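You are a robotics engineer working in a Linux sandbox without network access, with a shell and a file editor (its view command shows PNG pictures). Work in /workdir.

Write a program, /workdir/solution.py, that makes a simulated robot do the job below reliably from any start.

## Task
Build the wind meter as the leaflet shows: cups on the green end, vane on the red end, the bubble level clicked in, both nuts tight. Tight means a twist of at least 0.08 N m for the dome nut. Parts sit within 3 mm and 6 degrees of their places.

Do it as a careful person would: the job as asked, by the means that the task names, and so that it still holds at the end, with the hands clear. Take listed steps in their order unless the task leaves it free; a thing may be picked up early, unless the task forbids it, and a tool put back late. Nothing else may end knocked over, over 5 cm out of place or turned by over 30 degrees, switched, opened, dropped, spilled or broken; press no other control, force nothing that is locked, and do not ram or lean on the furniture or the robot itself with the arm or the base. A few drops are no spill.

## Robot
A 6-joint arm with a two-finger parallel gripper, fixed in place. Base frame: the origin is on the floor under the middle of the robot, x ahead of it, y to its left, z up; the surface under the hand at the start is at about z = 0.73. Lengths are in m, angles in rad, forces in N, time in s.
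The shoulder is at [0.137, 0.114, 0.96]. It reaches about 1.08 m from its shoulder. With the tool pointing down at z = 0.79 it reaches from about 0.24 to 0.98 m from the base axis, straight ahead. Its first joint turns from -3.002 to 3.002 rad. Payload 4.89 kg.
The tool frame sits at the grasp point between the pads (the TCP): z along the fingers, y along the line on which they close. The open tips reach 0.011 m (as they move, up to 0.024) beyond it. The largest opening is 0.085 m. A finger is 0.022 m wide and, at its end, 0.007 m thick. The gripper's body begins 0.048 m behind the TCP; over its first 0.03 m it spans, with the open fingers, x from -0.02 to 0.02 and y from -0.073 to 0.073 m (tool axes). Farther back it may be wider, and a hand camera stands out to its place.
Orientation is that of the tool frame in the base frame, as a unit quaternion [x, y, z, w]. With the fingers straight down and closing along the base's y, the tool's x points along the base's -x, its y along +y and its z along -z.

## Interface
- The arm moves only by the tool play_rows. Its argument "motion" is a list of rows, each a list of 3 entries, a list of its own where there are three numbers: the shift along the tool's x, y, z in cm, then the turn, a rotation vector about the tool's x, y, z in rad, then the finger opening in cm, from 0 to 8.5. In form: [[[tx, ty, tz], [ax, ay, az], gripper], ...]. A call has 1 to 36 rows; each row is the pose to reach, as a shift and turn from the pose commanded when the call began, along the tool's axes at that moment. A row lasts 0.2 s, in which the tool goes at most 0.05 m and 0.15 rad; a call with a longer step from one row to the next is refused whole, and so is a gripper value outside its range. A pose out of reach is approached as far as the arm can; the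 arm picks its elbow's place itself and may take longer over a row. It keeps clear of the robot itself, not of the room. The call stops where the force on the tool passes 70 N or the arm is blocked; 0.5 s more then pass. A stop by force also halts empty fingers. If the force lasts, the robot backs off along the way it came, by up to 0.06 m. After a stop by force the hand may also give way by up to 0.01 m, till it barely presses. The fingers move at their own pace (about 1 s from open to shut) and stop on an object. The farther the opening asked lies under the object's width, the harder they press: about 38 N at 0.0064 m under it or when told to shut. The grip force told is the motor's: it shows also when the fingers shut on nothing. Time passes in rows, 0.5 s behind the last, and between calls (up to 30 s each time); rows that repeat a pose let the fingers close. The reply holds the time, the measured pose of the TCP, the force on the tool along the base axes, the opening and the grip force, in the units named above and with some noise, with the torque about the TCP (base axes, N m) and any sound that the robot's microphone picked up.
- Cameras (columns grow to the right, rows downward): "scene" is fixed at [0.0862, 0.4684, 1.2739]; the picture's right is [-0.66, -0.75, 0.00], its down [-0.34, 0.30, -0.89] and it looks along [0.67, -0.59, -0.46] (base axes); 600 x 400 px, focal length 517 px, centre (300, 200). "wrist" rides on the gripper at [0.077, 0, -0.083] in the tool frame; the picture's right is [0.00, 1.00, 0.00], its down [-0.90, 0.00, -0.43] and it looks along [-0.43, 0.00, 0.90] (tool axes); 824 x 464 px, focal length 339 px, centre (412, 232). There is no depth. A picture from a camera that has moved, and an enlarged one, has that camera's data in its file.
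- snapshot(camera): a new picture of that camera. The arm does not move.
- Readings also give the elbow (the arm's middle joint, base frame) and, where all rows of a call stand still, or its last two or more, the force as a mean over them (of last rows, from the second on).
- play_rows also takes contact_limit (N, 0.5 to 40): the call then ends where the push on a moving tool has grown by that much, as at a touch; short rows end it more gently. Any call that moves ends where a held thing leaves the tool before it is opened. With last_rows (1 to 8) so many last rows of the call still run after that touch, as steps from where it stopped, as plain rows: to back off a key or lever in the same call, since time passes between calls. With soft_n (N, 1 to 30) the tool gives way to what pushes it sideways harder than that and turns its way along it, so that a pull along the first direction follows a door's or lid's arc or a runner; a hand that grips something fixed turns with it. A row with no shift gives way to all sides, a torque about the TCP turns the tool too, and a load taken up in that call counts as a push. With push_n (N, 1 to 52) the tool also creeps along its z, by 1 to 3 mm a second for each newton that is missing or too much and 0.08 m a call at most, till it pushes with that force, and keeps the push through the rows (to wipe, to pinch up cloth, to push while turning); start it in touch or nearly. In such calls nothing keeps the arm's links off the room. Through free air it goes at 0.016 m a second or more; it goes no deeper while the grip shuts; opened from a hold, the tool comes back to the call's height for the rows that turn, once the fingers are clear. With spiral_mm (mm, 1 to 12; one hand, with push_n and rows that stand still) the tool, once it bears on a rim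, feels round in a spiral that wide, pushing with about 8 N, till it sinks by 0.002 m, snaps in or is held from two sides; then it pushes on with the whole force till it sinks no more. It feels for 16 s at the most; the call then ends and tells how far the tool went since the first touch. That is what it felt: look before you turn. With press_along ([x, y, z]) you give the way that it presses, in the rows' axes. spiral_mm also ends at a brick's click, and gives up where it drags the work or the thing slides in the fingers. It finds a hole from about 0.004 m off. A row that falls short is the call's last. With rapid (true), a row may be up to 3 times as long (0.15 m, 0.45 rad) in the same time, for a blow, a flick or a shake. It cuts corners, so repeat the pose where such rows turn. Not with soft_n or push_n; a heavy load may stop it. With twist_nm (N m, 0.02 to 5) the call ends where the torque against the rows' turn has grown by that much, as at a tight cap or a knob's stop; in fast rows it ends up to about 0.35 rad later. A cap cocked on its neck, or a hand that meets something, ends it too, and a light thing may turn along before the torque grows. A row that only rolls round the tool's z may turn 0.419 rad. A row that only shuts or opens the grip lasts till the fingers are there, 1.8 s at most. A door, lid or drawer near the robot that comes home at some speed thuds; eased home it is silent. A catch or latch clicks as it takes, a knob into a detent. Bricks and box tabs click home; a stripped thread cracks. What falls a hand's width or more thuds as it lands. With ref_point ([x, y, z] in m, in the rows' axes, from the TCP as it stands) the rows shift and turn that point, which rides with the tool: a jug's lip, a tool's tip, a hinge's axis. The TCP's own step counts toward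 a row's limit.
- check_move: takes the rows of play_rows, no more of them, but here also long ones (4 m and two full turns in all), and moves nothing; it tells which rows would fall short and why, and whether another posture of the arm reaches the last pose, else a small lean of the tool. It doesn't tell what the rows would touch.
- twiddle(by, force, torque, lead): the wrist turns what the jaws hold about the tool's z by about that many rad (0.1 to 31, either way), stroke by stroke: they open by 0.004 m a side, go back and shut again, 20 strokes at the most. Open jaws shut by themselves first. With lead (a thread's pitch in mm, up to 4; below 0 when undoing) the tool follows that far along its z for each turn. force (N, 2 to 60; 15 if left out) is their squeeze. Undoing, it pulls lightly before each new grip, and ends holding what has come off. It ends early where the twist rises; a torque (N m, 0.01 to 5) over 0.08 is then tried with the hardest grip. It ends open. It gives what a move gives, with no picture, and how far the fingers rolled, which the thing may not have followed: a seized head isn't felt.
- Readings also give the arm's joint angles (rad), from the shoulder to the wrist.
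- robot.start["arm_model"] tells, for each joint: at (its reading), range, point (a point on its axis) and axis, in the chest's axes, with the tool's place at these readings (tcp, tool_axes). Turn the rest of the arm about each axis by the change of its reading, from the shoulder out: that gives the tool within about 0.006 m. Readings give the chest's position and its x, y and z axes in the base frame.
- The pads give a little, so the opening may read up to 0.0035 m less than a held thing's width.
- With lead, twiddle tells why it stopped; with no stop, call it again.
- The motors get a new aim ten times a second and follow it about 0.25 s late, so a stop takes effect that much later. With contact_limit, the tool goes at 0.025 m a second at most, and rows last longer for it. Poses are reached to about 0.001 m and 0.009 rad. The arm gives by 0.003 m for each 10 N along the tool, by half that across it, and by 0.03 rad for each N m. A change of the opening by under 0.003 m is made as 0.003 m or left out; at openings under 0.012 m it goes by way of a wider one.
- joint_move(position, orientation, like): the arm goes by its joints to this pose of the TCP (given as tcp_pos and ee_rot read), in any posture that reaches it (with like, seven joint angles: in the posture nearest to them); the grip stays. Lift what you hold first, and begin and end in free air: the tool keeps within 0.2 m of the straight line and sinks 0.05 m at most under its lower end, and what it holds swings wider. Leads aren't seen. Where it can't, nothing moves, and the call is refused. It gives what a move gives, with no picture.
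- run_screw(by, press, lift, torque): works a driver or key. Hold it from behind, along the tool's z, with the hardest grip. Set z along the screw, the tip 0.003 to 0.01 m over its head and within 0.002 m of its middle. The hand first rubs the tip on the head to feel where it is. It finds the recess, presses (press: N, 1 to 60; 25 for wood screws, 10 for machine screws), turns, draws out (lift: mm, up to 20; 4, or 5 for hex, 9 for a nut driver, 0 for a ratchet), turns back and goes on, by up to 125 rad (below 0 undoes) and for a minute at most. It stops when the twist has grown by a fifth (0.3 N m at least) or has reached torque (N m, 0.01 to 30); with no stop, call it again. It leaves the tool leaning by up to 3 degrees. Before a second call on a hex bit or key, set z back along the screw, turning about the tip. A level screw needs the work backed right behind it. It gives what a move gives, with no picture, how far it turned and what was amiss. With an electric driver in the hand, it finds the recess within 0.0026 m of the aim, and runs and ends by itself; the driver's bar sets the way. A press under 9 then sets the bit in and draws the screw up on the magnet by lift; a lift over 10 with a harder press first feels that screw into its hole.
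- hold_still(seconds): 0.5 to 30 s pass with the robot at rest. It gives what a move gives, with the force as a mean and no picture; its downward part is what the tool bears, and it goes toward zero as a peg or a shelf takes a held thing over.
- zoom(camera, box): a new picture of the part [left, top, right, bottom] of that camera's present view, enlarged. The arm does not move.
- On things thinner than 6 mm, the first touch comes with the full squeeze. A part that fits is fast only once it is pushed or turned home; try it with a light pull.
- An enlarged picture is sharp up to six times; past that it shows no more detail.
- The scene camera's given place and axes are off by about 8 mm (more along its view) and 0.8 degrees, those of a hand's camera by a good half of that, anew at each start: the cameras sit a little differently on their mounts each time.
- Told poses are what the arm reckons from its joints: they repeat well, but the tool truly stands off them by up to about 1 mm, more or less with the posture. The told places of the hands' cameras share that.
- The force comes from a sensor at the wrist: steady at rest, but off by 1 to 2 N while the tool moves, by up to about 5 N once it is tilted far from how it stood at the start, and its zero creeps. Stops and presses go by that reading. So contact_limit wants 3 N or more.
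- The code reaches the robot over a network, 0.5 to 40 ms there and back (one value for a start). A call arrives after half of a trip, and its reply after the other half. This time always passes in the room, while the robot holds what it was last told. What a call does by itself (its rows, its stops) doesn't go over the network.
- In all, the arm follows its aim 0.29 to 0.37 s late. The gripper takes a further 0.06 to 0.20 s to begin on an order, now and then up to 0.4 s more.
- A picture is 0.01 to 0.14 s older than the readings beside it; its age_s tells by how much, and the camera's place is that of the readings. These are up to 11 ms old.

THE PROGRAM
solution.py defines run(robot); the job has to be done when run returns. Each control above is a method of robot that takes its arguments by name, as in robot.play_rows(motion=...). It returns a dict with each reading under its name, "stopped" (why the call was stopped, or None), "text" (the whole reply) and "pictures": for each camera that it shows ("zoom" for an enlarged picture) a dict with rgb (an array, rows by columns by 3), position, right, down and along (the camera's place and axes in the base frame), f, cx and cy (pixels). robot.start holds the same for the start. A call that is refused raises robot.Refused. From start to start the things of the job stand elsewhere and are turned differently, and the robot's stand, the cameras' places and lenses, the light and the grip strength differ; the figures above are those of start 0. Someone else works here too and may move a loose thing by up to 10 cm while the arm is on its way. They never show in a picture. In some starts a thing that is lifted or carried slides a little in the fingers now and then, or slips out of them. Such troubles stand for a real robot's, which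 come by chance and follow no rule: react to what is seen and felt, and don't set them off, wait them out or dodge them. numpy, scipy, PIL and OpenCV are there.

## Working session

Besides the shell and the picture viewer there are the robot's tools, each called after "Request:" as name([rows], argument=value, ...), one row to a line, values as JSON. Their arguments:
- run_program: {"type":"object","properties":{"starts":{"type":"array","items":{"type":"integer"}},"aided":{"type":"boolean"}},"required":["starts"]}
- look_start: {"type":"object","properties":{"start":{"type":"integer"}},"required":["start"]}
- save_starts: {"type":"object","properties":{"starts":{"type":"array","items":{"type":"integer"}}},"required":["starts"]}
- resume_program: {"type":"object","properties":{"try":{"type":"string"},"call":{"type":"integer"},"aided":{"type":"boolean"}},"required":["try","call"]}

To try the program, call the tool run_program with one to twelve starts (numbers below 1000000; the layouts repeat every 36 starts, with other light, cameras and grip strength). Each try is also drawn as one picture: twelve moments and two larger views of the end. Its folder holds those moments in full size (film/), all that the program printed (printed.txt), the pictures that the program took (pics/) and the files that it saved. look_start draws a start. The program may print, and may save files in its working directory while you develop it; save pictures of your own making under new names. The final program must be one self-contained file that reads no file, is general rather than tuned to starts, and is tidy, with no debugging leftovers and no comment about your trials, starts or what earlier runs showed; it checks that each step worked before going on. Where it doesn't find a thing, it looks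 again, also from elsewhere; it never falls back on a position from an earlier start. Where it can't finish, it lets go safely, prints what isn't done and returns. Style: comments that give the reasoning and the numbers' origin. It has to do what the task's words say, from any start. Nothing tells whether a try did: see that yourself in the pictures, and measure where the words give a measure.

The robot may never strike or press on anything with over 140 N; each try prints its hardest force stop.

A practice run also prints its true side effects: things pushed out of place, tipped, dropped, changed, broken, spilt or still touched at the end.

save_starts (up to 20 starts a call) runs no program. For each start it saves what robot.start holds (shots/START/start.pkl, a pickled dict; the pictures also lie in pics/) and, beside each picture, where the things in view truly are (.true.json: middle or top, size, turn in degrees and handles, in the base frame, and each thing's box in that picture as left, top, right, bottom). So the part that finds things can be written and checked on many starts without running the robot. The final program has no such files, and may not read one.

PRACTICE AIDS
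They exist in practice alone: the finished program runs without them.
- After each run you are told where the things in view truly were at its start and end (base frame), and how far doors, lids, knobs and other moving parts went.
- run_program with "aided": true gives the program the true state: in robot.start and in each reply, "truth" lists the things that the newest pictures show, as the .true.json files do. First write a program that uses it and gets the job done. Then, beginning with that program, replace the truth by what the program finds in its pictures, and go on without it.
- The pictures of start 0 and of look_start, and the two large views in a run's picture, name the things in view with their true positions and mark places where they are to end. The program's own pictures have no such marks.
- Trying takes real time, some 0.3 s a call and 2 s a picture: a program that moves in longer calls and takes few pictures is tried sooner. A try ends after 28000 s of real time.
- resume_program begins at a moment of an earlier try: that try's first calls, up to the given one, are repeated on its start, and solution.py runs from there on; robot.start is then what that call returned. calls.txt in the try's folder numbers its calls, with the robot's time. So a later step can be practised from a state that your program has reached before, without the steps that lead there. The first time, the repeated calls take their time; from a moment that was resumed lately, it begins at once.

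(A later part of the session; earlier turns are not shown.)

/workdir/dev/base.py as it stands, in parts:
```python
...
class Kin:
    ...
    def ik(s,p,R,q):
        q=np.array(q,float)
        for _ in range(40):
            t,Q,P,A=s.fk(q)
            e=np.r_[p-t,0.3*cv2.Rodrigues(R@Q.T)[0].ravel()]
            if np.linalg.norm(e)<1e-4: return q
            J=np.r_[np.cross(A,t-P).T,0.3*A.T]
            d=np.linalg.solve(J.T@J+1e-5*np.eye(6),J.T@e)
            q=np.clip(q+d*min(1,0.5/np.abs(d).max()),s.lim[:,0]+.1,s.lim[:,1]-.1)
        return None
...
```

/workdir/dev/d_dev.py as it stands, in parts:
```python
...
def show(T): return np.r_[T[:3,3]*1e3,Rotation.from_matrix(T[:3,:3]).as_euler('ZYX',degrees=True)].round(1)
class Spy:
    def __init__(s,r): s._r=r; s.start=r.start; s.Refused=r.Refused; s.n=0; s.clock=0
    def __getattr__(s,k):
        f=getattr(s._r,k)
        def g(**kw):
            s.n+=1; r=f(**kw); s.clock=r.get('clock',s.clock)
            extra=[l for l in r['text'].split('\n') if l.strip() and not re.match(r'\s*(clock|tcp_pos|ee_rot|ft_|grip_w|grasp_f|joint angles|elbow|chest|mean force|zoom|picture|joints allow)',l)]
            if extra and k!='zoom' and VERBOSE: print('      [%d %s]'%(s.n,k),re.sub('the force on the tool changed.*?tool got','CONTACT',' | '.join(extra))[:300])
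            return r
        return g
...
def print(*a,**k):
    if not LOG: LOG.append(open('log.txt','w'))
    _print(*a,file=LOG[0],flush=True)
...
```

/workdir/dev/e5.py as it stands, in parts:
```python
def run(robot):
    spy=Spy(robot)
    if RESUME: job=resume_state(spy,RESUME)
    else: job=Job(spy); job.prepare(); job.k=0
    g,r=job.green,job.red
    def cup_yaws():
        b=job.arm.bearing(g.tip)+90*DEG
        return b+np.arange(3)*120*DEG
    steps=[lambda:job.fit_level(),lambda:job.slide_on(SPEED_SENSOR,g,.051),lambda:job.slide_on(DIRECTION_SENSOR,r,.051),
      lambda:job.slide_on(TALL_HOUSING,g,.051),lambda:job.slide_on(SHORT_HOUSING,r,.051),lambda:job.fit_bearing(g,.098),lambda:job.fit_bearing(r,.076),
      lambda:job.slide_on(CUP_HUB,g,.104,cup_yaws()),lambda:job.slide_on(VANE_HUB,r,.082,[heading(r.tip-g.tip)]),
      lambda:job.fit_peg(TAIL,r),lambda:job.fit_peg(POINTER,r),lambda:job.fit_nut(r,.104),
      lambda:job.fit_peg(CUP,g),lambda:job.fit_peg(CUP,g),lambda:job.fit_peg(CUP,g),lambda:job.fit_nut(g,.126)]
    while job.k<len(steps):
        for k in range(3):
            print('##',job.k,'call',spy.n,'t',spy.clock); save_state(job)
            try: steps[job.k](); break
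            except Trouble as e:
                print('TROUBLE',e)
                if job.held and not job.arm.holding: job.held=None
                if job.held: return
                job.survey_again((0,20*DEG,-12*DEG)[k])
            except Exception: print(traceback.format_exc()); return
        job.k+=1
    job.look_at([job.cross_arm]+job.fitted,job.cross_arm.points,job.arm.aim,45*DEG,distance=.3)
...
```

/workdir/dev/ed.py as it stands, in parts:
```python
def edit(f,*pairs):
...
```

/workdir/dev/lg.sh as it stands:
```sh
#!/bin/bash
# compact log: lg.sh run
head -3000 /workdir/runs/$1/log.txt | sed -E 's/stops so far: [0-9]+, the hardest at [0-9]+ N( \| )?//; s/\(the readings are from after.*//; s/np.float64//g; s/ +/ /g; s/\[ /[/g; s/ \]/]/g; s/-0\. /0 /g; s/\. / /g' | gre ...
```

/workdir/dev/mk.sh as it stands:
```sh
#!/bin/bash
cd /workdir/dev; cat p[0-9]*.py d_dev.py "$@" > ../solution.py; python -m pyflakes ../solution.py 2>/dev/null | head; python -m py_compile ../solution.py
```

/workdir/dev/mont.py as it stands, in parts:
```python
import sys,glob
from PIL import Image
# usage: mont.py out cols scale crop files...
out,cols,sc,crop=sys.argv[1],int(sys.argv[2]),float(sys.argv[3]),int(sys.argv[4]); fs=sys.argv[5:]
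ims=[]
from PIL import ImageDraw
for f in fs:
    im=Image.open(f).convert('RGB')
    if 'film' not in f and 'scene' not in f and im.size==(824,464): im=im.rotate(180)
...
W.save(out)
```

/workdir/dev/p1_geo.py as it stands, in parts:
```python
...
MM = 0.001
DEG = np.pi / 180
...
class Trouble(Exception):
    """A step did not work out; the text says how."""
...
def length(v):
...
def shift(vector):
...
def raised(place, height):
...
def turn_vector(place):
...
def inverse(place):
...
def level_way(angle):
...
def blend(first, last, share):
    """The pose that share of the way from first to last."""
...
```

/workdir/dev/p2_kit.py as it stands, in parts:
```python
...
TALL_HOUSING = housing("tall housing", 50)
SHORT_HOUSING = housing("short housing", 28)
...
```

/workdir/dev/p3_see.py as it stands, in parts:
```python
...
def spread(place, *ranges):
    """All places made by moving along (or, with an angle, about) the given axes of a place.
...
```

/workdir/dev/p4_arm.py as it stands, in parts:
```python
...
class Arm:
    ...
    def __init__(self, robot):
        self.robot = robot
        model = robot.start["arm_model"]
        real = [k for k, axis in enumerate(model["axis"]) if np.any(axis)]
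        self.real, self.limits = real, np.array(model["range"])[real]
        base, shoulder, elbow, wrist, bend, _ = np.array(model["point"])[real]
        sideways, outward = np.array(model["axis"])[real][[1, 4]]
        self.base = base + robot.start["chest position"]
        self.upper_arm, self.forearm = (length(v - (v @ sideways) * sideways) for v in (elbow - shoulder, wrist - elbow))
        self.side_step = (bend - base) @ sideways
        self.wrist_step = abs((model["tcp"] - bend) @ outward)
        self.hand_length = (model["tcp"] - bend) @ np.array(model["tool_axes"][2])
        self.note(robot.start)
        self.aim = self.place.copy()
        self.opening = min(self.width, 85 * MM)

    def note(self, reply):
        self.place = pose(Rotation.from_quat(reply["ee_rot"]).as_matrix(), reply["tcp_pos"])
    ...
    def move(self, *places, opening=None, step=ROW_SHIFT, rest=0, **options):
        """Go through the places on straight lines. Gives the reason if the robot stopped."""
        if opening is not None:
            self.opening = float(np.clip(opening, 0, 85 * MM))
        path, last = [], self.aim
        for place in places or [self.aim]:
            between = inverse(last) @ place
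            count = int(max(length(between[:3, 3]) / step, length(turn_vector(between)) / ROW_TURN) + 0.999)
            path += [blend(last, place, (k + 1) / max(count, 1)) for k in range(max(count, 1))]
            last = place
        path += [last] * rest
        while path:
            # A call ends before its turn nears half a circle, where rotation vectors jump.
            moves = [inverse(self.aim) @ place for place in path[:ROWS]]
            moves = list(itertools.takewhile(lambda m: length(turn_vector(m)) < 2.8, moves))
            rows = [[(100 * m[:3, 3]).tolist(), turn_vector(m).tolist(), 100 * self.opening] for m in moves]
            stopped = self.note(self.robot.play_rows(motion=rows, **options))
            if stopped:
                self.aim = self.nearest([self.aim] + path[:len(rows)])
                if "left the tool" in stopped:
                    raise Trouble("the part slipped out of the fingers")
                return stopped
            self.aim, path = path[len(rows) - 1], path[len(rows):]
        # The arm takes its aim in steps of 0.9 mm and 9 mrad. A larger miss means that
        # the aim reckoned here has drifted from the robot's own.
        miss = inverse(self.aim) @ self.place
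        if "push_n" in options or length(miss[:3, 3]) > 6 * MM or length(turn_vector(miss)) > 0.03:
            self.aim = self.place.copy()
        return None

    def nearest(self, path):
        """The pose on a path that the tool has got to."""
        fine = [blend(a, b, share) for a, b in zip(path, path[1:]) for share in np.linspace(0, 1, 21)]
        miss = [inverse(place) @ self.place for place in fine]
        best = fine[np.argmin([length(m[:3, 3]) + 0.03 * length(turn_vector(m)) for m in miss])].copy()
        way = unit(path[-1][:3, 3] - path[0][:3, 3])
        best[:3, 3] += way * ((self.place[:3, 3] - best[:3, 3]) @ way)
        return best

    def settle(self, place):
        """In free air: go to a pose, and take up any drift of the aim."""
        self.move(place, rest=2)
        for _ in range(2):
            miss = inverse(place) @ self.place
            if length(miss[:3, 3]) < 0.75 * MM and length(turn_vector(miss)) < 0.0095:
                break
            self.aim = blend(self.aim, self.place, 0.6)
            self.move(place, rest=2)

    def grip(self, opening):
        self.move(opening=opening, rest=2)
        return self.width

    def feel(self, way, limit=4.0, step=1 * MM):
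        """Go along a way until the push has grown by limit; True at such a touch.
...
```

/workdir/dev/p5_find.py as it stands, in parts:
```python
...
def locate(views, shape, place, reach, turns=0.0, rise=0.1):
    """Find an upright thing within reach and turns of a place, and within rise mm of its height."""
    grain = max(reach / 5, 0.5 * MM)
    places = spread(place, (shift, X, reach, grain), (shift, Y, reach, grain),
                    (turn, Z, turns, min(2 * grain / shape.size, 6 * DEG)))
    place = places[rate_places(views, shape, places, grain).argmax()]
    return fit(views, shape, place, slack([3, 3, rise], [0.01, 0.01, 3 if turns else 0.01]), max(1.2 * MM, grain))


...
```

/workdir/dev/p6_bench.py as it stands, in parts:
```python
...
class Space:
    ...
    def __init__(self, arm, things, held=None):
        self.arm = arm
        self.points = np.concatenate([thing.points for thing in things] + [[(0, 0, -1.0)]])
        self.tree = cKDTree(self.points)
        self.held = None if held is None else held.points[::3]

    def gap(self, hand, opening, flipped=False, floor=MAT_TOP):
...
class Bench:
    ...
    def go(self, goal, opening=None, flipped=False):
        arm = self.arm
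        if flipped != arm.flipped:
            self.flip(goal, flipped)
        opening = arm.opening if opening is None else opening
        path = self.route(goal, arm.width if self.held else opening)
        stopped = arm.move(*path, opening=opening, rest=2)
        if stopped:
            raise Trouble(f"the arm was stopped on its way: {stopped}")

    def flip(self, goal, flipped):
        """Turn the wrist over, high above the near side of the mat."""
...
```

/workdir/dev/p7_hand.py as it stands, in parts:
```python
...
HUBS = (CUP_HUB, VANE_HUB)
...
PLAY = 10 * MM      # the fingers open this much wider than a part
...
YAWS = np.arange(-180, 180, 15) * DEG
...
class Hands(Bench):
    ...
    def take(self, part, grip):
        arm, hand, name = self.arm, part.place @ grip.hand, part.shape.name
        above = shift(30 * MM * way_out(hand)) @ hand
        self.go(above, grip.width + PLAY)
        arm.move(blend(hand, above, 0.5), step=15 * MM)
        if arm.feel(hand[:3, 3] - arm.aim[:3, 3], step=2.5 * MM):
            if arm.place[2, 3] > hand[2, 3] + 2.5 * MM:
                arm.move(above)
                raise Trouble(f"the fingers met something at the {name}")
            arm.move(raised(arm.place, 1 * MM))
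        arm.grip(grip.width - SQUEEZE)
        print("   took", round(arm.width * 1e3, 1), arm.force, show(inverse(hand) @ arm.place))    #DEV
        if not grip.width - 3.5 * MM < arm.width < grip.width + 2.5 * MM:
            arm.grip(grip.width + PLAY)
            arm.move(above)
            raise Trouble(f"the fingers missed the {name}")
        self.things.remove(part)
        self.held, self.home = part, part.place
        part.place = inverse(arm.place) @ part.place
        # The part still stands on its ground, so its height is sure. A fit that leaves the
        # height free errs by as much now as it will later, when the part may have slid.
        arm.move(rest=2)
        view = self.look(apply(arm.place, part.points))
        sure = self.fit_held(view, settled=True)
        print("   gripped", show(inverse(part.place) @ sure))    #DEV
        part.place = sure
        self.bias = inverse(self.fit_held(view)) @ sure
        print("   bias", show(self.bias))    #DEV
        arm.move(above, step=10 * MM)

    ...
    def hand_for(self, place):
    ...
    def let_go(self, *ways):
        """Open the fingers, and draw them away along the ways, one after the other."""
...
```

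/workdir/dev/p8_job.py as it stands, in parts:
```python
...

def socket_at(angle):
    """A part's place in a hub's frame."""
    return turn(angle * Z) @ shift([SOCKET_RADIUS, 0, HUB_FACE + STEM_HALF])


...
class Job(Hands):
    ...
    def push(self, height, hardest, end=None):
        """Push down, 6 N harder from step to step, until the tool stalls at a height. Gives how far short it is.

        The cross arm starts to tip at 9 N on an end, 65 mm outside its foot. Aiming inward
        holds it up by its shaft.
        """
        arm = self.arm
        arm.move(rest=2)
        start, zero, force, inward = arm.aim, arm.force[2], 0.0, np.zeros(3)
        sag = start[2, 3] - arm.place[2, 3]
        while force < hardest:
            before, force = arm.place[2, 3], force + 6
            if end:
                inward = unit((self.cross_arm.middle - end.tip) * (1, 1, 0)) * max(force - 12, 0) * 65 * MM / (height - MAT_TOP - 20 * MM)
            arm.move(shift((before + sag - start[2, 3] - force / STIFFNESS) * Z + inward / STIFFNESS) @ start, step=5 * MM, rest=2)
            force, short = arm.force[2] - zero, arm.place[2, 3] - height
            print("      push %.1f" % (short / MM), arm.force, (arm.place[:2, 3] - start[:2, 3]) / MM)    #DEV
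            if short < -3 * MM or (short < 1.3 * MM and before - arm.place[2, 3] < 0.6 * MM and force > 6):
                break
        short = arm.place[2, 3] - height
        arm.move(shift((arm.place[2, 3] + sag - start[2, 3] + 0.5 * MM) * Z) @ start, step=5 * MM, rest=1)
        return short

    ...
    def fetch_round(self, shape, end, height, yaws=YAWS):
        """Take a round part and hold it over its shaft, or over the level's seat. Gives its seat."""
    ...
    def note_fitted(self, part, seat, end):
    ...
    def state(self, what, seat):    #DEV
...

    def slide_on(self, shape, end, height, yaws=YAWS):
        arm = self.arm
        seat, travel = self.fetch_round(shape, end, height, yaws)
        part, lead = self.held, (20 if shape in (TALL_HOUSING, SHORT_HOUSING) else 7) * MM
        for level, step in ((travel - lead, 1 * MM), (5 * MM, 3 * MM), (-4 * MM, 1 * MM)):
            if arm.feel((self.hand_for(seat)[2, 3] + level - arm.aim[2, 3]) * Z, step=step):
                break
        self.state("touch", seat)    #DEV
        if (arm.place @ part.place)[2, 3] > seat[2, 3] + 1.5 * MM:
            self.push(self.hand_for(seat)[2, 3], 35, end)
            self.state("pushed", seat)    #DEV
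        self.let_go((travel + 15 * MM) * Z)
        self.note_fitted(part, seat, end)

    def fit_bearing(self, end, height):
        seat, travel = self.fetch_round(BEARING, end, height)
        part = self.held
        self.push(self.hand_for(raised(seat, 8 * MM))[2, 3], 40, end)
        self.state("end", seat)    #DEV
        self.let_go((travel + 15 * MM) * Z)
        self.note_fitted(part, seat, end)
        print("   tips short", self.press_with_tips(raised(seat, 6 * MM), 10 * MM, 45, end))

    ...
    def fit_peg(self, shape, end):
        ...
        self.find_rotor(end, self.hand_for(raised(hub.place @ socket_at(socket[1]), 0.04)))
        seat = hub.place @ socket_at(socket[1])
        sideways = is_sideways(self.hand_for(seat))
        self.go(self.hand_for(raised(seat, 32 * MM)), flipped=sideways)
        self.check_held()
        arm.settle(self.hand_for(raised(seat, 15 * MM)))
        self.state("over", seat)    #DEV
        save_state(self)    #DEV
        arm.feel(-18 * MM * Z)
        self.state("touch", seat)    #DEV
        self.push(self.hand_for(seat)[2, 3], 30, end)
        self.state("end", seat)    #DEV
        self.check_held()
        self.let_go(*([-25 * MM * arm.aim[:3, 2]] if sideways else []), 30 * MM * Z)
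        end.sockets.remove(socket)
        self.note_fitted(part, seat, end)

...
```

```bash
cd /workdir; dev/lg.sh 016_start17 | head -60; dev/lg.sh 016_start17 | tail -45 | head -28;  grep -n tile runs/016_start17/log.txt | tail -5
```

```text
 stock 22 []
 calibration [-5.1 2.7 -1.4 -0.2 -0.3 0.] 0.07
 stock 22 []
## 0 call 29 t 80.0
 grip 8.5 [0 0 29.6 180 0 180.] 11
 seen bubble level 0.85 [594.8 113.4 737.7 0 0 0.] moved [-0.1 0.2 -0.3 0 0 0.]
 took 19.7 [0.48 0.36 0.32] [1 0.3 0.5 -0.1 -0.1 0.]
 gripped [0 0.7 -0.2 0 0.1 0.1]
 bias [-0.5 0 0.7 0 0 0.]
 tip 0.67 [745.1 -7.8 873.2] moved [0.22 0 -0.39]
 tip 0.82 [889.6 -187 850.6] moved [0.64 0.13 -0.98]
 in hand [0.2 -0.2 -0.3 0 -0.1 0.1] 19.7
 push 3.6 [0.38 0.25 0.28] [-0.45 -0.1]
 push 2.9 [-0.27 0.34 4.3] [-0.15 -0.2]
 push 2.9 [0.83 0.28 7.23] [-0.25 -0.3]
 push 2.8 [-1.47 0.73 11.43] [0.35 -0.5]
 push 2.7 [-1.13 0.89 14.94] [0.25 -0.5]
 [58 play_rows] heard: snap
 push 1.8 [-5.62 0.69 29.83] [-0.25 -0.1]
 [59 play_rows] stopped in row 6: the force on the tool passed its limit at 70 N 
 push -0.7 [-12.26 1.05 59.06] [0.65 -0.5]
 end [0.7 -0.3 -0.7 -0.1 0.2 0.] [-3.58 0.41 3.02]
## 1 call 63 t 153.5
 grip 4.8 [-5.8 3.3 27.9 150 30 -180.] 13
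 seen speed sensor 0.81 [832 -264.5 737.5 0 0 0.] moved [-0.1 -0.2 -0.5 0 0 0.]
 took 26.4 [-0.03 0.76 0.67] [-0.6 0.6 2.6 0 0.2 0.]
 gripped [0.8 0.8 0 0 0.4 0.3]
 bias [0.7 -0.3 -0.3 0 -0.2 -0.2]
 tip 0.85 [744.8 -7.9 873.3] moved [-0.31 -0.01 0.04]
 in hand [-0.1 -0.2 -0.2 0 0 -0.] 26.4
 [84 play_rows] stopped in row 8: CONTACT
 touch [0.3 -0.3 0.8 0.2 0 0.] [0.26 0.76 1.07]
## 2 call 87 t 195.8
 grip 7.2 [0 0 25.6 135 0 180.] 14
 seen direction sensor 0.92 [574.2 -415.4 737.2 0 0 0.] moved [0.2 0 -0.8 0 0 0.]
 took 26.9 [0.15 0.84 -0.17] [-0.3 0.6 1.6 0 0 0.]
 gripped [0.6 0.6 0 0 -0.1 0.1]
 bias [0 0 0.1 0 0.1 -0.1]
 tip 0.8 [889.6 -187.2 850.7] moved [-0.01 -0.15 0.02]
 in hand [0.8 -0.2 -0.5 0 0.1 0.] 26.9
 [106 play_rows] stopped in row 6: CONTACT
 touch [0.4 0.4 0.7 -0.1 -0.3 0.] [-0.19 0.03 0.52]
## 3 call 109 t 231.8
 grip 9.9 [0 0 48.8 150 0 -180.] 13
 seen tall housing 0.73 [603.1 -83.6 737.1 0 0 -0.] moved [0.4 0 -0.9 0 0 -0.]
 took 26.4 [-0.11 0.16 -0.33] [-0.4 0.1 0.6 -0.1 -0.3 -0.2]
 gripped [0.3 0.6 0.4 0 -0.1 -0.2]
 bias [0.2 0 -0.4 0 0.2 0.2]
 tip 0.93 [745 -8 873.3] moved [0.16 -0.09 0.03]
 in hand [-0.1 -0.2 0 0 -0.1 0.1] 26.4
 [128 play_rows] stopped in row 8: CONTACT
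 touch [0.7 0.1 0.7 -0.1 -0.2 0.3] [0.32 -0.03 0.45]
## 4 call 131 t 268.0
 grip 9.9 [0 0 25.7 150 0 -180.] 12
 seen short housing 0.72 [604 -246.3 737.2 0 0 -0.] moved [0.3 -0.1 -0.8 0 0 -0.]
 took 37.9 [0.01 0.31 0.59] [-0.1 0.5 0.6 0.2 -0.1 -0.1]
 gripped [0.7 0.6 0.3 0 -0.4 -0.1]
 bias [0.1 0 -0.2 0 0.2 0.1]
 tip 0.83 [889.4 -187 850.7] moved [-0.15 0.14 0.03]
 in hand [0.3 0 -0.5 0 0.1 -0.] 37.9
 push 32.1 [5.14 -6.33 20.14] [0.49 0.24]
 push 8.2 [5.46 -6.72 0.38] [-6.41 5.84]
 push 3.7 [-3.56 5.21 2.02] [-2.31 5.54]
 push 0.5 [-4.36 5.34 1.64] [0.19 -0.56]
 push -1.3 [-2.66 4.53 3.99] [0.09 -0.96]
 push -1.9 [-1.92 2.45 7.07] [0.79 -1.26]
 push -2.7 [-0.77 1.88 9.49] [1.29 -1.96]
 push -4.5 [5.65 -5.6 16.84] [0.69 -1.56]
 pushed [0.1 -0.8 -3.7 0.1 -0.2 -0.2] [6.95 -8.27 16.17]
## 5 call 166 t 319.1
 grip 5.8 [0 0 24.2 165 0 180.] 12
 seen ball bearing 0.89 [652.9 55.6 748.2 0 0 -0.] moved [-0.6 0.8 -0.8 0 0 0.]
 took 18.0 [1.15 0.27 0.04] [-0.2 0.3 0.1 0 -0.2 0.1]
 gripped [0.2 0.5 0 0 -0.1 0.]
 bias [0.1 0 -0.2 0 0 -0.]
 tip 0.94 [743.8 -7.2 873.3] moved [-1.21 0.76 0.01]
 in hand [0.2 0.2 -0.2 0 -0.1 -0.] 18.0
 push 30.7 [0.44 -0.41 0.45] [0.69 -0.6]
 push 28.5 [0.56 -0.4 1.37] [0.69 -0.7]
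 push 28.4 [-0.23 -0.26 6.09] [0.69 -0.6]
 push 27.7 [-1.15 0.05 9.17] [0.59 -0.4]
 push 27.3 [-4.3 1.96 14.01] [0.69 -0.5]
 push 19.2 [-5.4 5.91 15.92] [0.69 -0.5]
 push 14.6 [-5.45 6.35 24.52] [2.09 -0.9]
 push 6.7 [-3.84 10.25 25.06] [4.09 -1.5]
 push -4.9 [-2.6 13.8 31.08] [3.79 -2.9]
 end [0.2 -2.1 1.3 0.1 0 -0.3] [-1.2 6.85 21.45]
 push 5.8 [-2.2 4.03 16.06] [0.05 0.09]
256:      tile 32 seen
263:      tile 33 held 0.90
265:      tile 34 held 0.90
270:      tile 35 tip
280:      tile 36 tip
```

```bash
cd /workdir; dev/lg.sh 016_start17 | sed -n '56,68p'; grep -h "stopped" runs/016_start17/log.txt | head -3 | cut -c1-400; python dev/mont.py /tmp/m.png 4 1 0 runs/016_start17/t035_0.jpg runs/016_start17/t036_0.jpg runs/016_start17/t034_0.jpg; ls runs/016_start17/pics | tail -20
```

```text
 took 37.9 [0.01 0.31 0.59] [-0.1 0.5 0.6 0.2 -0.1 -0.1]
 gripped [0.7 0.6 0.3 0 -0.4 -0.1]
 bias [0.1 0 -0.2 0 0.2 0.1]
 tip 0.83 [889.4 -187 850.7] moved [-0.15 0.14 0.03]
 in hand [0.3 0 -0.5 0 0.1 -0.] 37.9
 [149 play_rows] stopped in row 6: CONTACT
 touch [0.5 0.2 32.9 0 0 0.] [0.82 -0.36 -0.44]
 push 32.8 [0.04 -0.03 4.43] [0.59 0.14]
 push 32.6 [0.01 -0.34 7.47] [0.79 -0.06]
 push 32.8 [1.3 -1.88 9.78] [0.69 0.14]
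 push 32.1 [5.14 -6.33 20.14] [0.49 0.24]
 push 8.2 [5.46 -6.72 0.38] [-6.41 5.84]
 push 3.7 [-3.56 5.21 2.02] [-2.31 5.54]
      [59 play_rows] stops so far: 1, the hardest at 70 N | stopped in row 6: the force on the tool passed its limit at 70 N (the readings are from after the stop); the commanded pose is now the measured one
      [84 play_rows] stops so far: 1, the hardest at 70 N | stopped in row 8: CONTACT
      [106 play_rows] stops so far: 1, the hardest at 70 N | stopped in row 6: CONTACT
258_zoom.json
258_zoom.png
261_zoom.json
261_zoom.png
263_zoom.json
263_zoom.png
266_zoom.json
266_zoom.png
268_zoom.json
268_zoom.png
270_zoom.json
270_zoom.png
272_zoom.json
272_zoom.png
274_zoom.json
274_zoom.png
276_zoom.json
276_zoom.png
278_zoom.json
278_zoom.png
```

View /tmp/m.png

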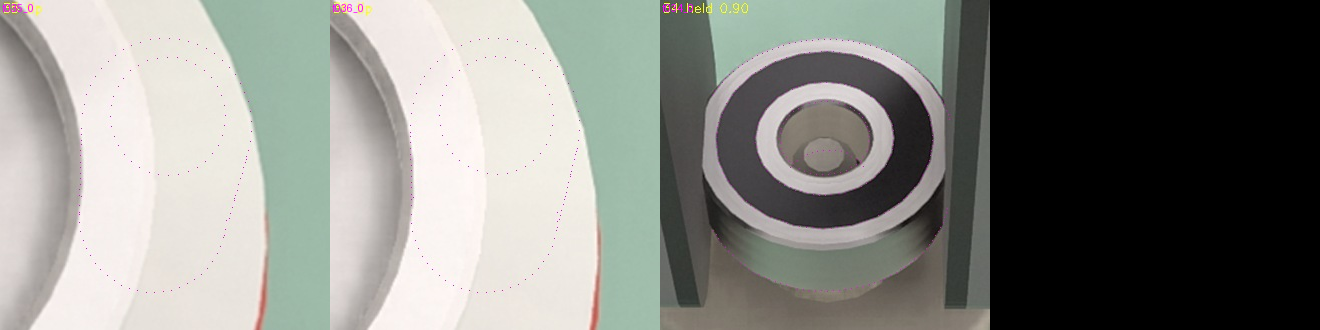

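```bash
cd /workdir; ls runs; for r in runs/01[0-5]*; do f=$r/log.txt; [ -f $f ] || f=$r/printed.txt; echo == $r; grep -A14 "short housing" $f | grep -vE "tile|stock" | cut -c1-170 | tail -9; done 2>/dev/null | head -90
```

```text
002_start0
003_start0
004_start0
005_start0
006_start0
007_start1
007_start12
007_start16
007_start3
007_start4
007_start5
007_start6
007_start7
007_start8
007_start9
008_start0
009_start0
010_start0
010_start16
011_start0
011_start16
012_start0
012_start8
013_start0
013_start8
014_start0
015_start0
016_start0
016_start17
== runs/010_start0
== runs/010_start16
      [99 play_rows] joints allow a turn about the tool's z of: [3.316, -2.618]
   in hand 0.54 [ 0.  -0.1 -0.3 -0.  -0.2  0.1] 36.9
      [101 play_rows] joints allow a turn about the tool's z of: [2.967, -3.142]
   goal 0.84 [ 768.  -189.8  851.4  -90.    -0.     0. ]
   goal 0.85 [ 768.  -189.8  851.4  -90.    -0.     0. ]
      [103 play_rows] joints allow a turn about the tool's z of: [2.967, -3.142]
   in hand 0.5 [ 0.4 -0.1 -0.1 -0.  -0.1  0. ] 36.9
      [105 play_rows] joints allow a turn about the tool's z of: [2.967, -3.142]
      [106 play_rows] joints allow a turn about the tool's z of: [2.967, -3.142]
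== runs/011_start0
== runs/011_start16
== runs/012_start0
   took 38.0 [ 0.55 -0.53  0.02] [ 1.  -0.3 -0.8  0.1  0.1  0.1]
   gripped [-0.1 -0.4  0.1  0.  -0.3 -0.2] bias [ 0.1 -0.  -0.1 -0.   0.1  0.1]
   goal 0.93 [ 767.  -240.4  850.8  -90.1   -0.     0. ]
   in hand [-0.  -0.3 -0.1  0.  -0.2 -0.1] 38.0
   over [-0.2 -0.1 66.1 -0.2  0.4  0.1] [ 0.67 -0.02 -0.92]
   near [-0.1 -0.   5.3 -0.2  0.4  0.1] [ 0.49 -0.2  -0.62]
      [201 play_rows] stopped in row 7: CONTACT
   seated [ 0.  -0.1  1.5 -0.2  0.4  0.1] [ 0.27 -0.13 -0.01]
   press [-0.  -0.4  1.3 -0.2  0.1 -0.1] [ 0.67 -0.84  3.13]
== runs/012_start8
   took 37.6 [1.04 0.35 1.87] [-0.2  1.3  1.  -0.3  0.  -0.3]
   gripped [ 1.7  1.4 -0.2  0.  -0.5 -0.3] bias [-0.1  0.   0.1  0.   0.  -0. ]
   goal 0.96 [ 818.7 -167.9  852.1  -99.     0.     0. ]
   in hand [ 0.2  0.1 -0.   0.  -0.2 -0.1] 37.6
   over [ 0.4  0.  64.9  0.1 -0.1  0. ] [0.03 0.13 2.04]
   near [-0.3 -0.   5.   0.1 -0.1  0. ] [1.11 0.92 1.52]
      [203 play_rows] stopped in row 9: CONTACT
   seated [-0.1 -0.2  0.3  0.1 -0.1  0. ] [0.56 1.02 2.2 ]
   press [ 0.  -0.4  0.1 -0.  -0.2 -0.1] [-0.19  1.18  5.48]
== runs/013_start0
== runs/013_start8
== runs/014_start0
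== runs/015_start0
```

```bash
cd /workdir; sed -n '/short housing/,/ball bearing/p' runs/012_start0/log.txt | cut -c1-200 | head -24; grep -n "def slide_on" -A32 dev/old_p7.txt | head -70; n=$(grep -n "tile" runs/016_start17/log.txt | grep " tip" | sed -n '3,4p'); echo $n; python dev/mont.py /tmp/m.png 4 1 0 runs/016_start17/t007_*.jpg runs/016_start17/t00[45]_*.jpg runs/016_start17/t02[4-7]_0.jpg
```

```text
## short housing call 179 t 402.4
   grip 10.0 [   0.     0.    25.7  150.     0.  -180. ]
   seen short housing 0.71 [ 602.7 -113.3  737.5    0.1   -0.    -0. ]
      tile 17 seen
   took 38.0 [ 0.55 -0.53  0.02] [ 1.  -0.3 -0.8  0.1  0.1  0.1]
      tile 18 held 0.72
      tile 19 held 0.73
   gripped [-0.1 -0.4  0.1  0.  -0.3 -0.2] bias [ 0.1 -0.  -0.1 -0.   0.1  0.1]
   goal 0.93 [ 767.  -240.4  850.8  -90.1   -0.     0. ]
      tile 20 goal
      tile 21 held 0.74
   in hand [-0.  -0.3 -0.1  0.  -0.2 -0.1] 38.0
   over [-0.2 -0.1 66.1 -0.2  0.4  0.1] [ 0.67 -0.02 -0.92]
   near [-0.1 -0.   5.3 -0.2  0.4  0.1] [ 0.49 -0.2  -0.62]
      [201 play_rows] stopped in row 7: CONTACT
   seated [ 0.  -0.1  1.5 -0.2  0.4  0.1] [ 0.27 -0.13 -0.01]
   press [-0.  -0.4  1.3 -0.2  0.1 -0.1] [ 0.67 -0.84  3.13]
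   press [ 0.1 -0.4  1.1 -0.1  0.2 -0. ] [-1.6   0.72  7.06]
   eased [-0.1 -0.1  1.2 -0.2  0.3  0. ] [ 1.56 -1.47  2.31]
   pulled [-0.2  0.1  4.5 -0.2  0.4  0.1] [ 0.03 -0.46 -0.73]
      [211 play_rows] stopped in row 7: CONTACT
   back [ 0.3 -0.2  1.1 -0.2  0.4  0.1] [ 0.34 -0.63  0.7 ]
## ball bearing call 214 t 454.9
52: tile 10 tip 85: tile 15 tip
```

View /tmp/m.png

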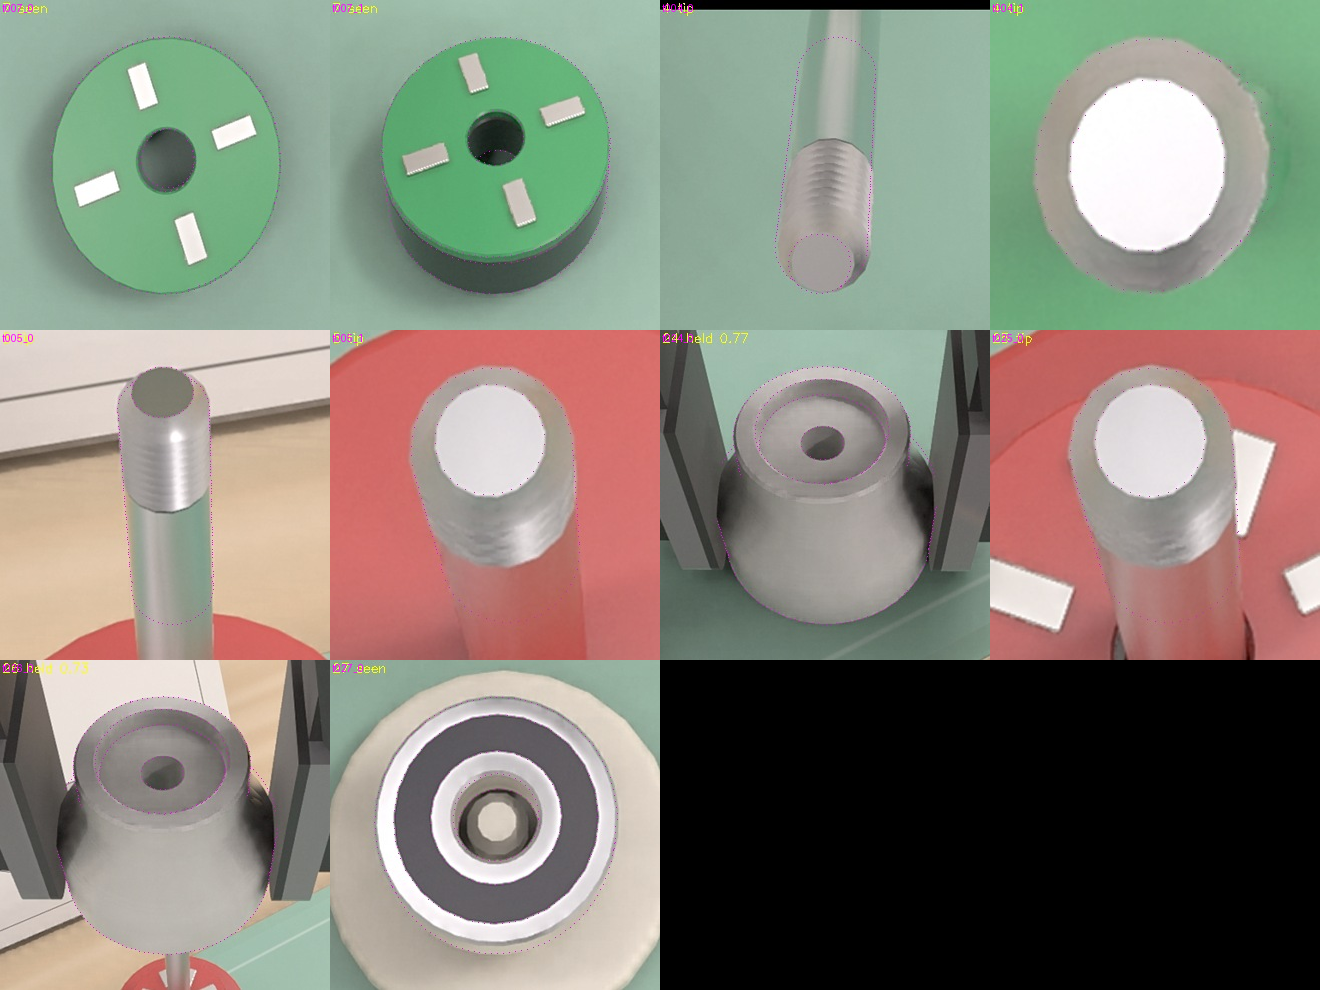

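```bash
cd /workdir; ls runs/016_start17/pics/*.png | tail -16; grep -n zoom runs/016_start17/calls.txt | tail -15 | head -3; f=$(ls runs/016_start17/pics/*zoom.png | tail -14 | head -1); python dev/mont.py /tmp/m.png 1 0.8 0 $f
```

```text
runs/016_start17/pics/240_zoom.png
runs/016_start17/pics/247_zoom.png
runs/016_start17/pics/250_zoom.png
runs/016_start17/pics/252_zoom.png
runs/016_start17/pics/254_zoom.png
runs/016_start17/pics/256_zoom.png
runs/016_start17/pics/258_zoom.png
runs/016_start17/pics/261_zoom.png
runs/016_start17/pics/263_zoom.png
runs/016_start17/pics/266_zoom.png
runs/016_start17/pics/268_zoom.png
runs/016_start17/pics/270_zoom.png
runs/016_start17/pics/272_zoom.png
runs/016_start17/pics/274_zoom.png
runs/016_start17/pics/276_zoom.png
runs/016_start17/pics/278_zoom.png
218:218 392.2 s zoom
221:221 396.6 s zoom
223:223 399.9 s zoom
```

View /tmp/m.png

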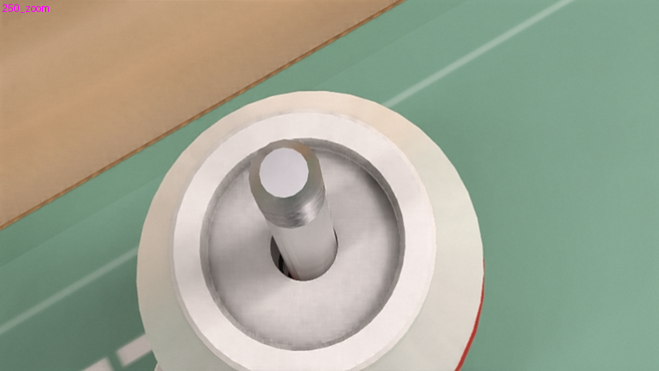

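```bash
cd /workdir/dev; grep -h "stopped in row" ../runs/00[89]*/printed.txt ../runs/01[0-3]*/*.txt 2>/dev/null | grep -v CONTACT | cut -c1-330 | sort | uniq | head -4
python - <<'EOF'
from ed import edit
edit('d_dev.py',
"            s.n+=1; r=f(**kw)", "            if s.n>MAXCALLS or time.monotonic()-T0>MAXWALL: print('CAP REACHED'); raise Cap()\n            s.n+=1; r=f(**kw)",
"class Spy:", "class Cap(BaseException): pass\nMAXCALLS=1500; MAXWALL=3000; T0=time.monotonic()\nclass Spy:",
"            if extra and k!='zoom'", "            extra=[l for l in extra if not l.startswith('stops so far')]\n            if extra and k!='zoom'")
edit('p4_arm.py',
"        self.opening = min(self.width, 85 * MM)\n", "        self.opening = min(self.width, 85 * MM)\n        self.loaded = False     # whether a part is meant to be between the fingers\n",
("            if stopped:\n                self.aim = self.nearest", "    def nearest"),
'''            if stopped:
                self.aim = self.place.copy() if "measured one" in stopped else self.nearest([self.aim] + path[:len(rows)])
                if self.loaded and "left the tool" in stopped:
                    raise Trouble("the part slipped out of the fingers")
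                return stopped
            self.aim, path = path[len(rows) - 1], path[len(rows):]
        return None

''',
("    def settle(self, place):", "    def grip"),
'''    def settle(self, place, close=0.75 * MM):
        """In free air: go to a pose, and take up any drift between this aim and the robot's own.

        The arm takes its aim in steps of 0.9 mm and 9 mrad, so a smaller miss tells nothing.
        """
        if not np.array_equal(place, self.aim):
            self.move(place, rest=2)
        for _ in range(2):
            miss = inverse(place) @ self.place
            if length(miss[:3, 3]) < close and length(turn_vector(miss)) < close / (80 * MM):
                break
            self.aim = blend(self.aim, self.place, 0.6 if length(miss[:3, 3]) < 2 * MM else 1)
            self.move(place, rest=2)

''')
edit('p6_bench.py',
'''            raise Trouble(f"the arm was stopped on its way: {stopped}")
''','''            raise Trouble(f"the arm was stopped on its way: {stopped}")
        arm.settle(goal, 2 * MM)
''')
edit('p5_find.py',
"    grain = max(reach / 5, 0.5 * MM)\n    places = spread(place, (shift, X, reach, grain), (shift, Y, reach, grain),\n                    (turn, Z, turns",
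"    grain = max(min(reach / 5, (shape.high - shape.low)[:2].max() / 16), 0.5 * MM)\n    places = spread(place, (shift, X, reach, grain), (shift, Y, reach, grain),\n                    (turn, Z, turns")
edit('p7_hand.py',
"        self.held, self.home = part, part.place\n", "        self.held, self.home, arm.loaded = part, part.place, True\n",
"        self.held = None\n        arm.grip(arm.width + PLAY)", "        self.held, arm.loaded = None, False\n        arm.grip(arm.width + PLAY)")
edit('p8_job.py',
"        while force < hardest:\n            before, force = arm.place[2, 3], force + 6\n",
"        for _ in range(40):\n            before, force = arm.place[2, 3], max(force, 0) + 6\n",
"            if short < -3 * MM or (short", "            if force > hardest or short < -3 * MM or (short",
("    def slide_on(", "    def fit_bearing"),
'''    def lower(self, seat, stages, near):
        """Lower the held part by feel until it is near its seat; where it catches, try just beside.

        stages holds heights over the seat, each with the length of the rows that lead to it.
        """
        arm, hand = self.arm, self.hand_for(seat)
        for aside in ASIDE:
            if any(aside):
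                arm.move(shift(aside) @ raised(hand, height + 2 * MM), rest=1)
            for level, step in stages:
                way = hand[2, 3] + level - arm.aim[2, 3]
                if way < -step and arm.feel(way * Z, step=step):
                    break
            height = arm.place[2, 3] - hand[2, 3]
            self.state("lowered", seat)    #DEV
            if height < near:
                break
        return height

    def slide_on(self, shape, end, height, yaws=YAWS):
        seat, travel = self.fetch_round(shape, end, height, yaws)
        part, lead = self.held, {TALL_HOUSING: 46, SHORT_HOUSING: 24}.get(shape, 4) * MM
        stages = ((travel - lead + 9 * MM, 3 * MM), (travel - lead - 11 * MM, 1.5 * MM), (6 * MM, 3 * MM), (-5 * MM, 1 * MM))
        short = self.lower(seat, stages, 4 * MM)
        if short > 4 * MM or shape in HUBS:
            self.push(self.hand_for(seat)[2, 3], 25, end)
            self.state("pushed", seat)    #DEV
        self.let_go((travel + 15 * MM) * Z)
        self.note_fitted(part, seat, end)

''',
"        arm.feel(-18 * MM * Z)\n        self.state(\"touch\", seat)    #DEV\n",
"        self.lower(seat, ((-3 * MM, 1 * MM),), 9.5 * MM)\n",
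"def socket_at(angle):", "ASIDE = [np.zeros(3)] + [radius * MM * level_way(angle * DEG) for radius, first in ((0.7, 0), (1.4, 45)) for angle in first + np.array([0, 180, 90, 270])]\n\n\ndef socket_at(angle):")
edit('e5.py',"                if job.held and not job.arm.holding: job.held=None\n","                if job.held and not job.arm.holding: job.held=None; job.arm.loaded=False\n",
"            except Exception: print","            except Cap: return\n            except Exception: print")
EOF
grep -n "while " p[0-9]*.py; ./mk.sh e5.py
```

```text
      [111 play_rows] joints allow a turn about the tool's z of: [2.967, -3.142] | stopped in row 8: the force on the tool changed by as much as was asked; the commanded pose now lies on the row's line, as far along as the tool got
      [123 play_rows] joints allow a turn about the tool's z of: [2.967, -3.142] | stopped in row 9: the force on the tool changed by as much as was asked; the commanded pose now lies on the row's line, as far along as the tool got
      [146 play_rows] joints allow a turn about the tool's z of: [2.793, -3.142] | stopped in row 7: the force on the tool changed by as much as was asked; the commanded pose now lies on the row's line, as far along as the tool got
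      [155 play_rows] stopped in row 6: the held thing left the tool; the commanded pose is now the measured one
p4_arm.py:102:        while path:
```

Request:
run_program(starts=[0,17,8])

```text
start 0: the program ran to its end; ended at 949 s after 474 calls; force stops 0; side effects: wd cup1 is still touched; picture: runs/017_start0/film.png
truly, at the start (base frame, m): cross arm on its foot middle [0.768, -0.125, 0.806], turned -90.0 degrees; speed sensor middle [0.67, 0.191, 0.742], turned 94.0 degrees; tall housing middle [0.61, 0.115, 0.763], turned 170.0 degrees; ball bearing middle [0.653, 0.055, 0.752], turned -90.0 degrees; cup hub middle [0.861, -0.017, 0.749], turned 176.0 degrees; wind cup middle [0.839, 0.267, 0.744], turned 168.0 degrees; wind cup middle [0.8, 0.126, 0.764], turned 90.0 degrees; wind cup middle [0.738, 0.126, 0.764], turned 90.0 degrees; direction sensor middle [0.911, -0.152, 0.742], turned 79.0 degrees; short housing middle [0.603, -0.113, 0.752], turned -30.0 degrees; ball bearing middle [0.653, -0.305, 0.752], turned -90.0 degrees; vane hub middle [0.672, -0.397, 0.749], turned -54.0 degrees; vane tail middle [0.756, -0.39, 0.783], turned -90.0 degrees; vane pointer middle [0.831, -0.367, 0.761], turned -90.0 degrees; dome nut middle [0.598, 0.217, 0.747], turned 125.0 degrees; dome nut middle [0.579, -0.266, 0.747], turned 99.0 degrees
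truly, at the end (base frame, m): cross arm on its foot middle [0.766, -0.122, 0.806], turned -88.0 degrees; tall housing middle [0.762, -0.008, 0.815], turned 158.0 degrees; cup hub middle [0.763, -0.008, 0.854], turned -161.0 degrees; wind cup middle [0.635, 0.054, 1.035], turned 105.0 degrees; wind cup middle [0.8, 0.127, 0.764], turned 90.0 degrees; wind cup middle [0.738, 0.127, 0.764], turned 90.0 degrees; short housing middle [0.77, -0.237, 0.804], turned -28.0 degrees; vane hub middle [0.77, -0.237, 0.832], turned -91.0 degrees; vane tail middle [0.771, -0.172, 0.856], turned 89.0 degrees; vane pointer middle [0.77, -0.278, 0.835], turned -91.0 degrees; dome nut middle [0.77, -0.237, 0.853], turned 52.0 degrees; dome nut middle [0.579, -0.265, 0.747], turned 99.0 degrees; bubble level middle [0.766, -0.122, 0.796], turned 112.0 degrees; left bearing peg middle [0.653, 0.056, 0.745], turned -90.0 degrees; cup holder middle [0.793, 0.115, 0.75], turned 90.0 degrees; green kit board middle [0.748, -0.124, 0.734], turned -90.0 degrees

start 17: the program ran to its end; ended at 1810 s after 782 calls; force stops 0; side effects: none; picture: runs/017_start17/film.png
truly, at the start (base frame, m): cross arm on its foot middle [0.817, -0.098, 0.806], turned -51.0 degrees; speed sensor middle [0.832, -0.265, 0.742], turned 170.0 degrees; tall housing middle [0.603, -0.084, 0.763], turned -72.0 degrees; ball bearing middle [0.653, 0.055, 0.752], turned -90.0 degrees; cup hub middle [0.672, 0.226, 0.749], turned -20.0 degrees; wind cup middle [0.862, 0.126, 0.764], turned 90.0 degrees; wind cup middle [0.8, 0.126, 0.764], turned 90.0 degrees; wind cup middle [0.738, 0.126, 0.764], turned 90.0 degrees; direction sensor middle [0.574, -0.416, 0.742], turned -41.0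 degrees; short housing middle [0.604, -0.247, 0.752], turned 119.0 degrees; ball bearing middle [0.653, -0.305, 0.752], turned -90.0 degrees; vane hub middle [0.667, -0.381, 0.749], turned -9.0 degrees; vane tail middle [0.756, -0.39, 0.783], turned -90.0 degrees; vane pointer middle [0.831, -0.367, 0.761], turned -90.0 degrees; dome nut middle [0.618, 0.171, 0.747], turned 64.0 degrees; dome nut middle [0.603, -0.193, 0.747], turned -32.0 degrees
truly, at the end (base frame, m): cross arm on its foot middle [0.814, -0.097, 0.806], turned -48.0 degrees; tall housing middle [0.737, -0.012, 0.815], turned -53.0 degrees; cup hub middle [0.738, -0.011, 0.854], turned -49.0 degrees; wind cup middle [0.862, 0.126, 0.764], turned 90.0 degrees; wind cup middle [0.8, 0.126, 0.764], turned 90.0 degrees; wind cup middle [0.718, -0.017, 0.744], turned -39.0 degrees; short housing middle [0.891, -0.182, 0.804], turned 125.0 degrees; vane hub middle [0.891, -0.183, 0.832], turned -104.0 degrees; vane tail middle [0.896, -0.134, 0.792], turned -21.0 degrees; vane pointer middle [0.881, -0.222, 0.833], turned -104.0 degrees; dome nut middle [0.738, -0.011, 0.875], turned 59.0 degrees; dome nut middle [0.891, -0.183, 0.853], turned -71.0 degrees; bubble level middle [0.814, -0.097, 0.796], turned -101.0 degrees; green kit board middle [0.748, -0.124, 0.734], turned -90.0 degrees; left bearing peg middle [0.653, 0.056, 0.745], turned -90.0 degrees; right bearing peg middle [0.653, -0.304, 0.745], turned -90.0 degrees

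start 8: the program ran to its end; ended at 1208 s after 588 calls; force stops 1, the hardest at 88 N; side effects: wd cup1 is still touched; picture: runs/017_start8/film.png
truly, at the start (base frame, m): cross arm on its foot middle [0.835, -0.056, 0.806], turned -99.0 degrees; speed sensor middle [0.967, -0.015, 0.742], turned 33.0 degrees; tall housing middle [0.671, 0.004, 0.763], turned 28.0 degrees; ball bearing middle [0.703, 0.105, 0.752], turned -90.0 degrees; cup hub middle [0.646, 0.219, 0.749], turned -26.0 degrees; wind cup middle [0.874, 0.279, 0.744], turned -40.0 degrees; wind cup middle [0.85, 0.176, 0.764], turned 90.0 degrees; wind cup middle [0.76, 0.15, 0.752], turned 100.0 degrees; direction sensor middle [0.689, -0.099, 0.742], turned -100.0 degrees; short housing middle [0.956, -0.348, 0.752], turned 55.0 degrees; ball bearing middle [0.703, -0.255, 0.752], turned -90.0 degrees; vane hub middle [0.64, -0.174, 0.749], turned -133.0 degrees; vane tail middle [0.806, -0.34, 0.783], turned -90.0 degrees; vane pointer middle [0.881, -0.317, 0.761], turned -90.0 degrees; dome nut middle [0.685, 0.157, 0.747], turned -120.0 degrees; dome nut middle [0.642, -0.065, 0.747], turned 158.0 degrees
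truly, at the end (base frame, m): cross arm on its foot middle [0.832, -0.056, 0.806], turned -102.0 degrees; tall housing middle [0.856, 0.056, 0.815], turned 39.0 degrees; cup hub middle [0.855, 0.056, 0.881], turned -34.0 degrees; wind cup middle [0.643, 0.067, 1.036], turned -56.0 degrees; wind cup middle [0.85, 0.176, 0.764], turned 90.0 degrees; wind cup middle [0.758, 0.15, 0.749], turned 102.0 degrees; short housing middle [0.809, -0.168, 0.804], turned 67.0 degrees; vane hub middle [0.808, -0.169, 0.832], turned -101.0 degrees; vane tail middle [0.805, -0.388, 0.773], turned -89.0 degrees; vane pointer middle [0.8, -0.209, 0.833], turned -101.0 degrees; dome nut middle [0.685, 0.157, 0.747], turned -120.0 degrees; dome nut middle [0.808, -0.169, 0.853], turned 109.0 degrees; bubble level middle [0.832, -0.056, 0.796], turned 36.0 degrees; left bearing peg middle [0.703, 0.105, 0.745], turned -90.0 degrees; cup holder middle [0.843, 0.164, 0.75], turned 90.0 degrees; green kit board middle [0.798, -0.075, 0.734], turned -90.0 degrees
```

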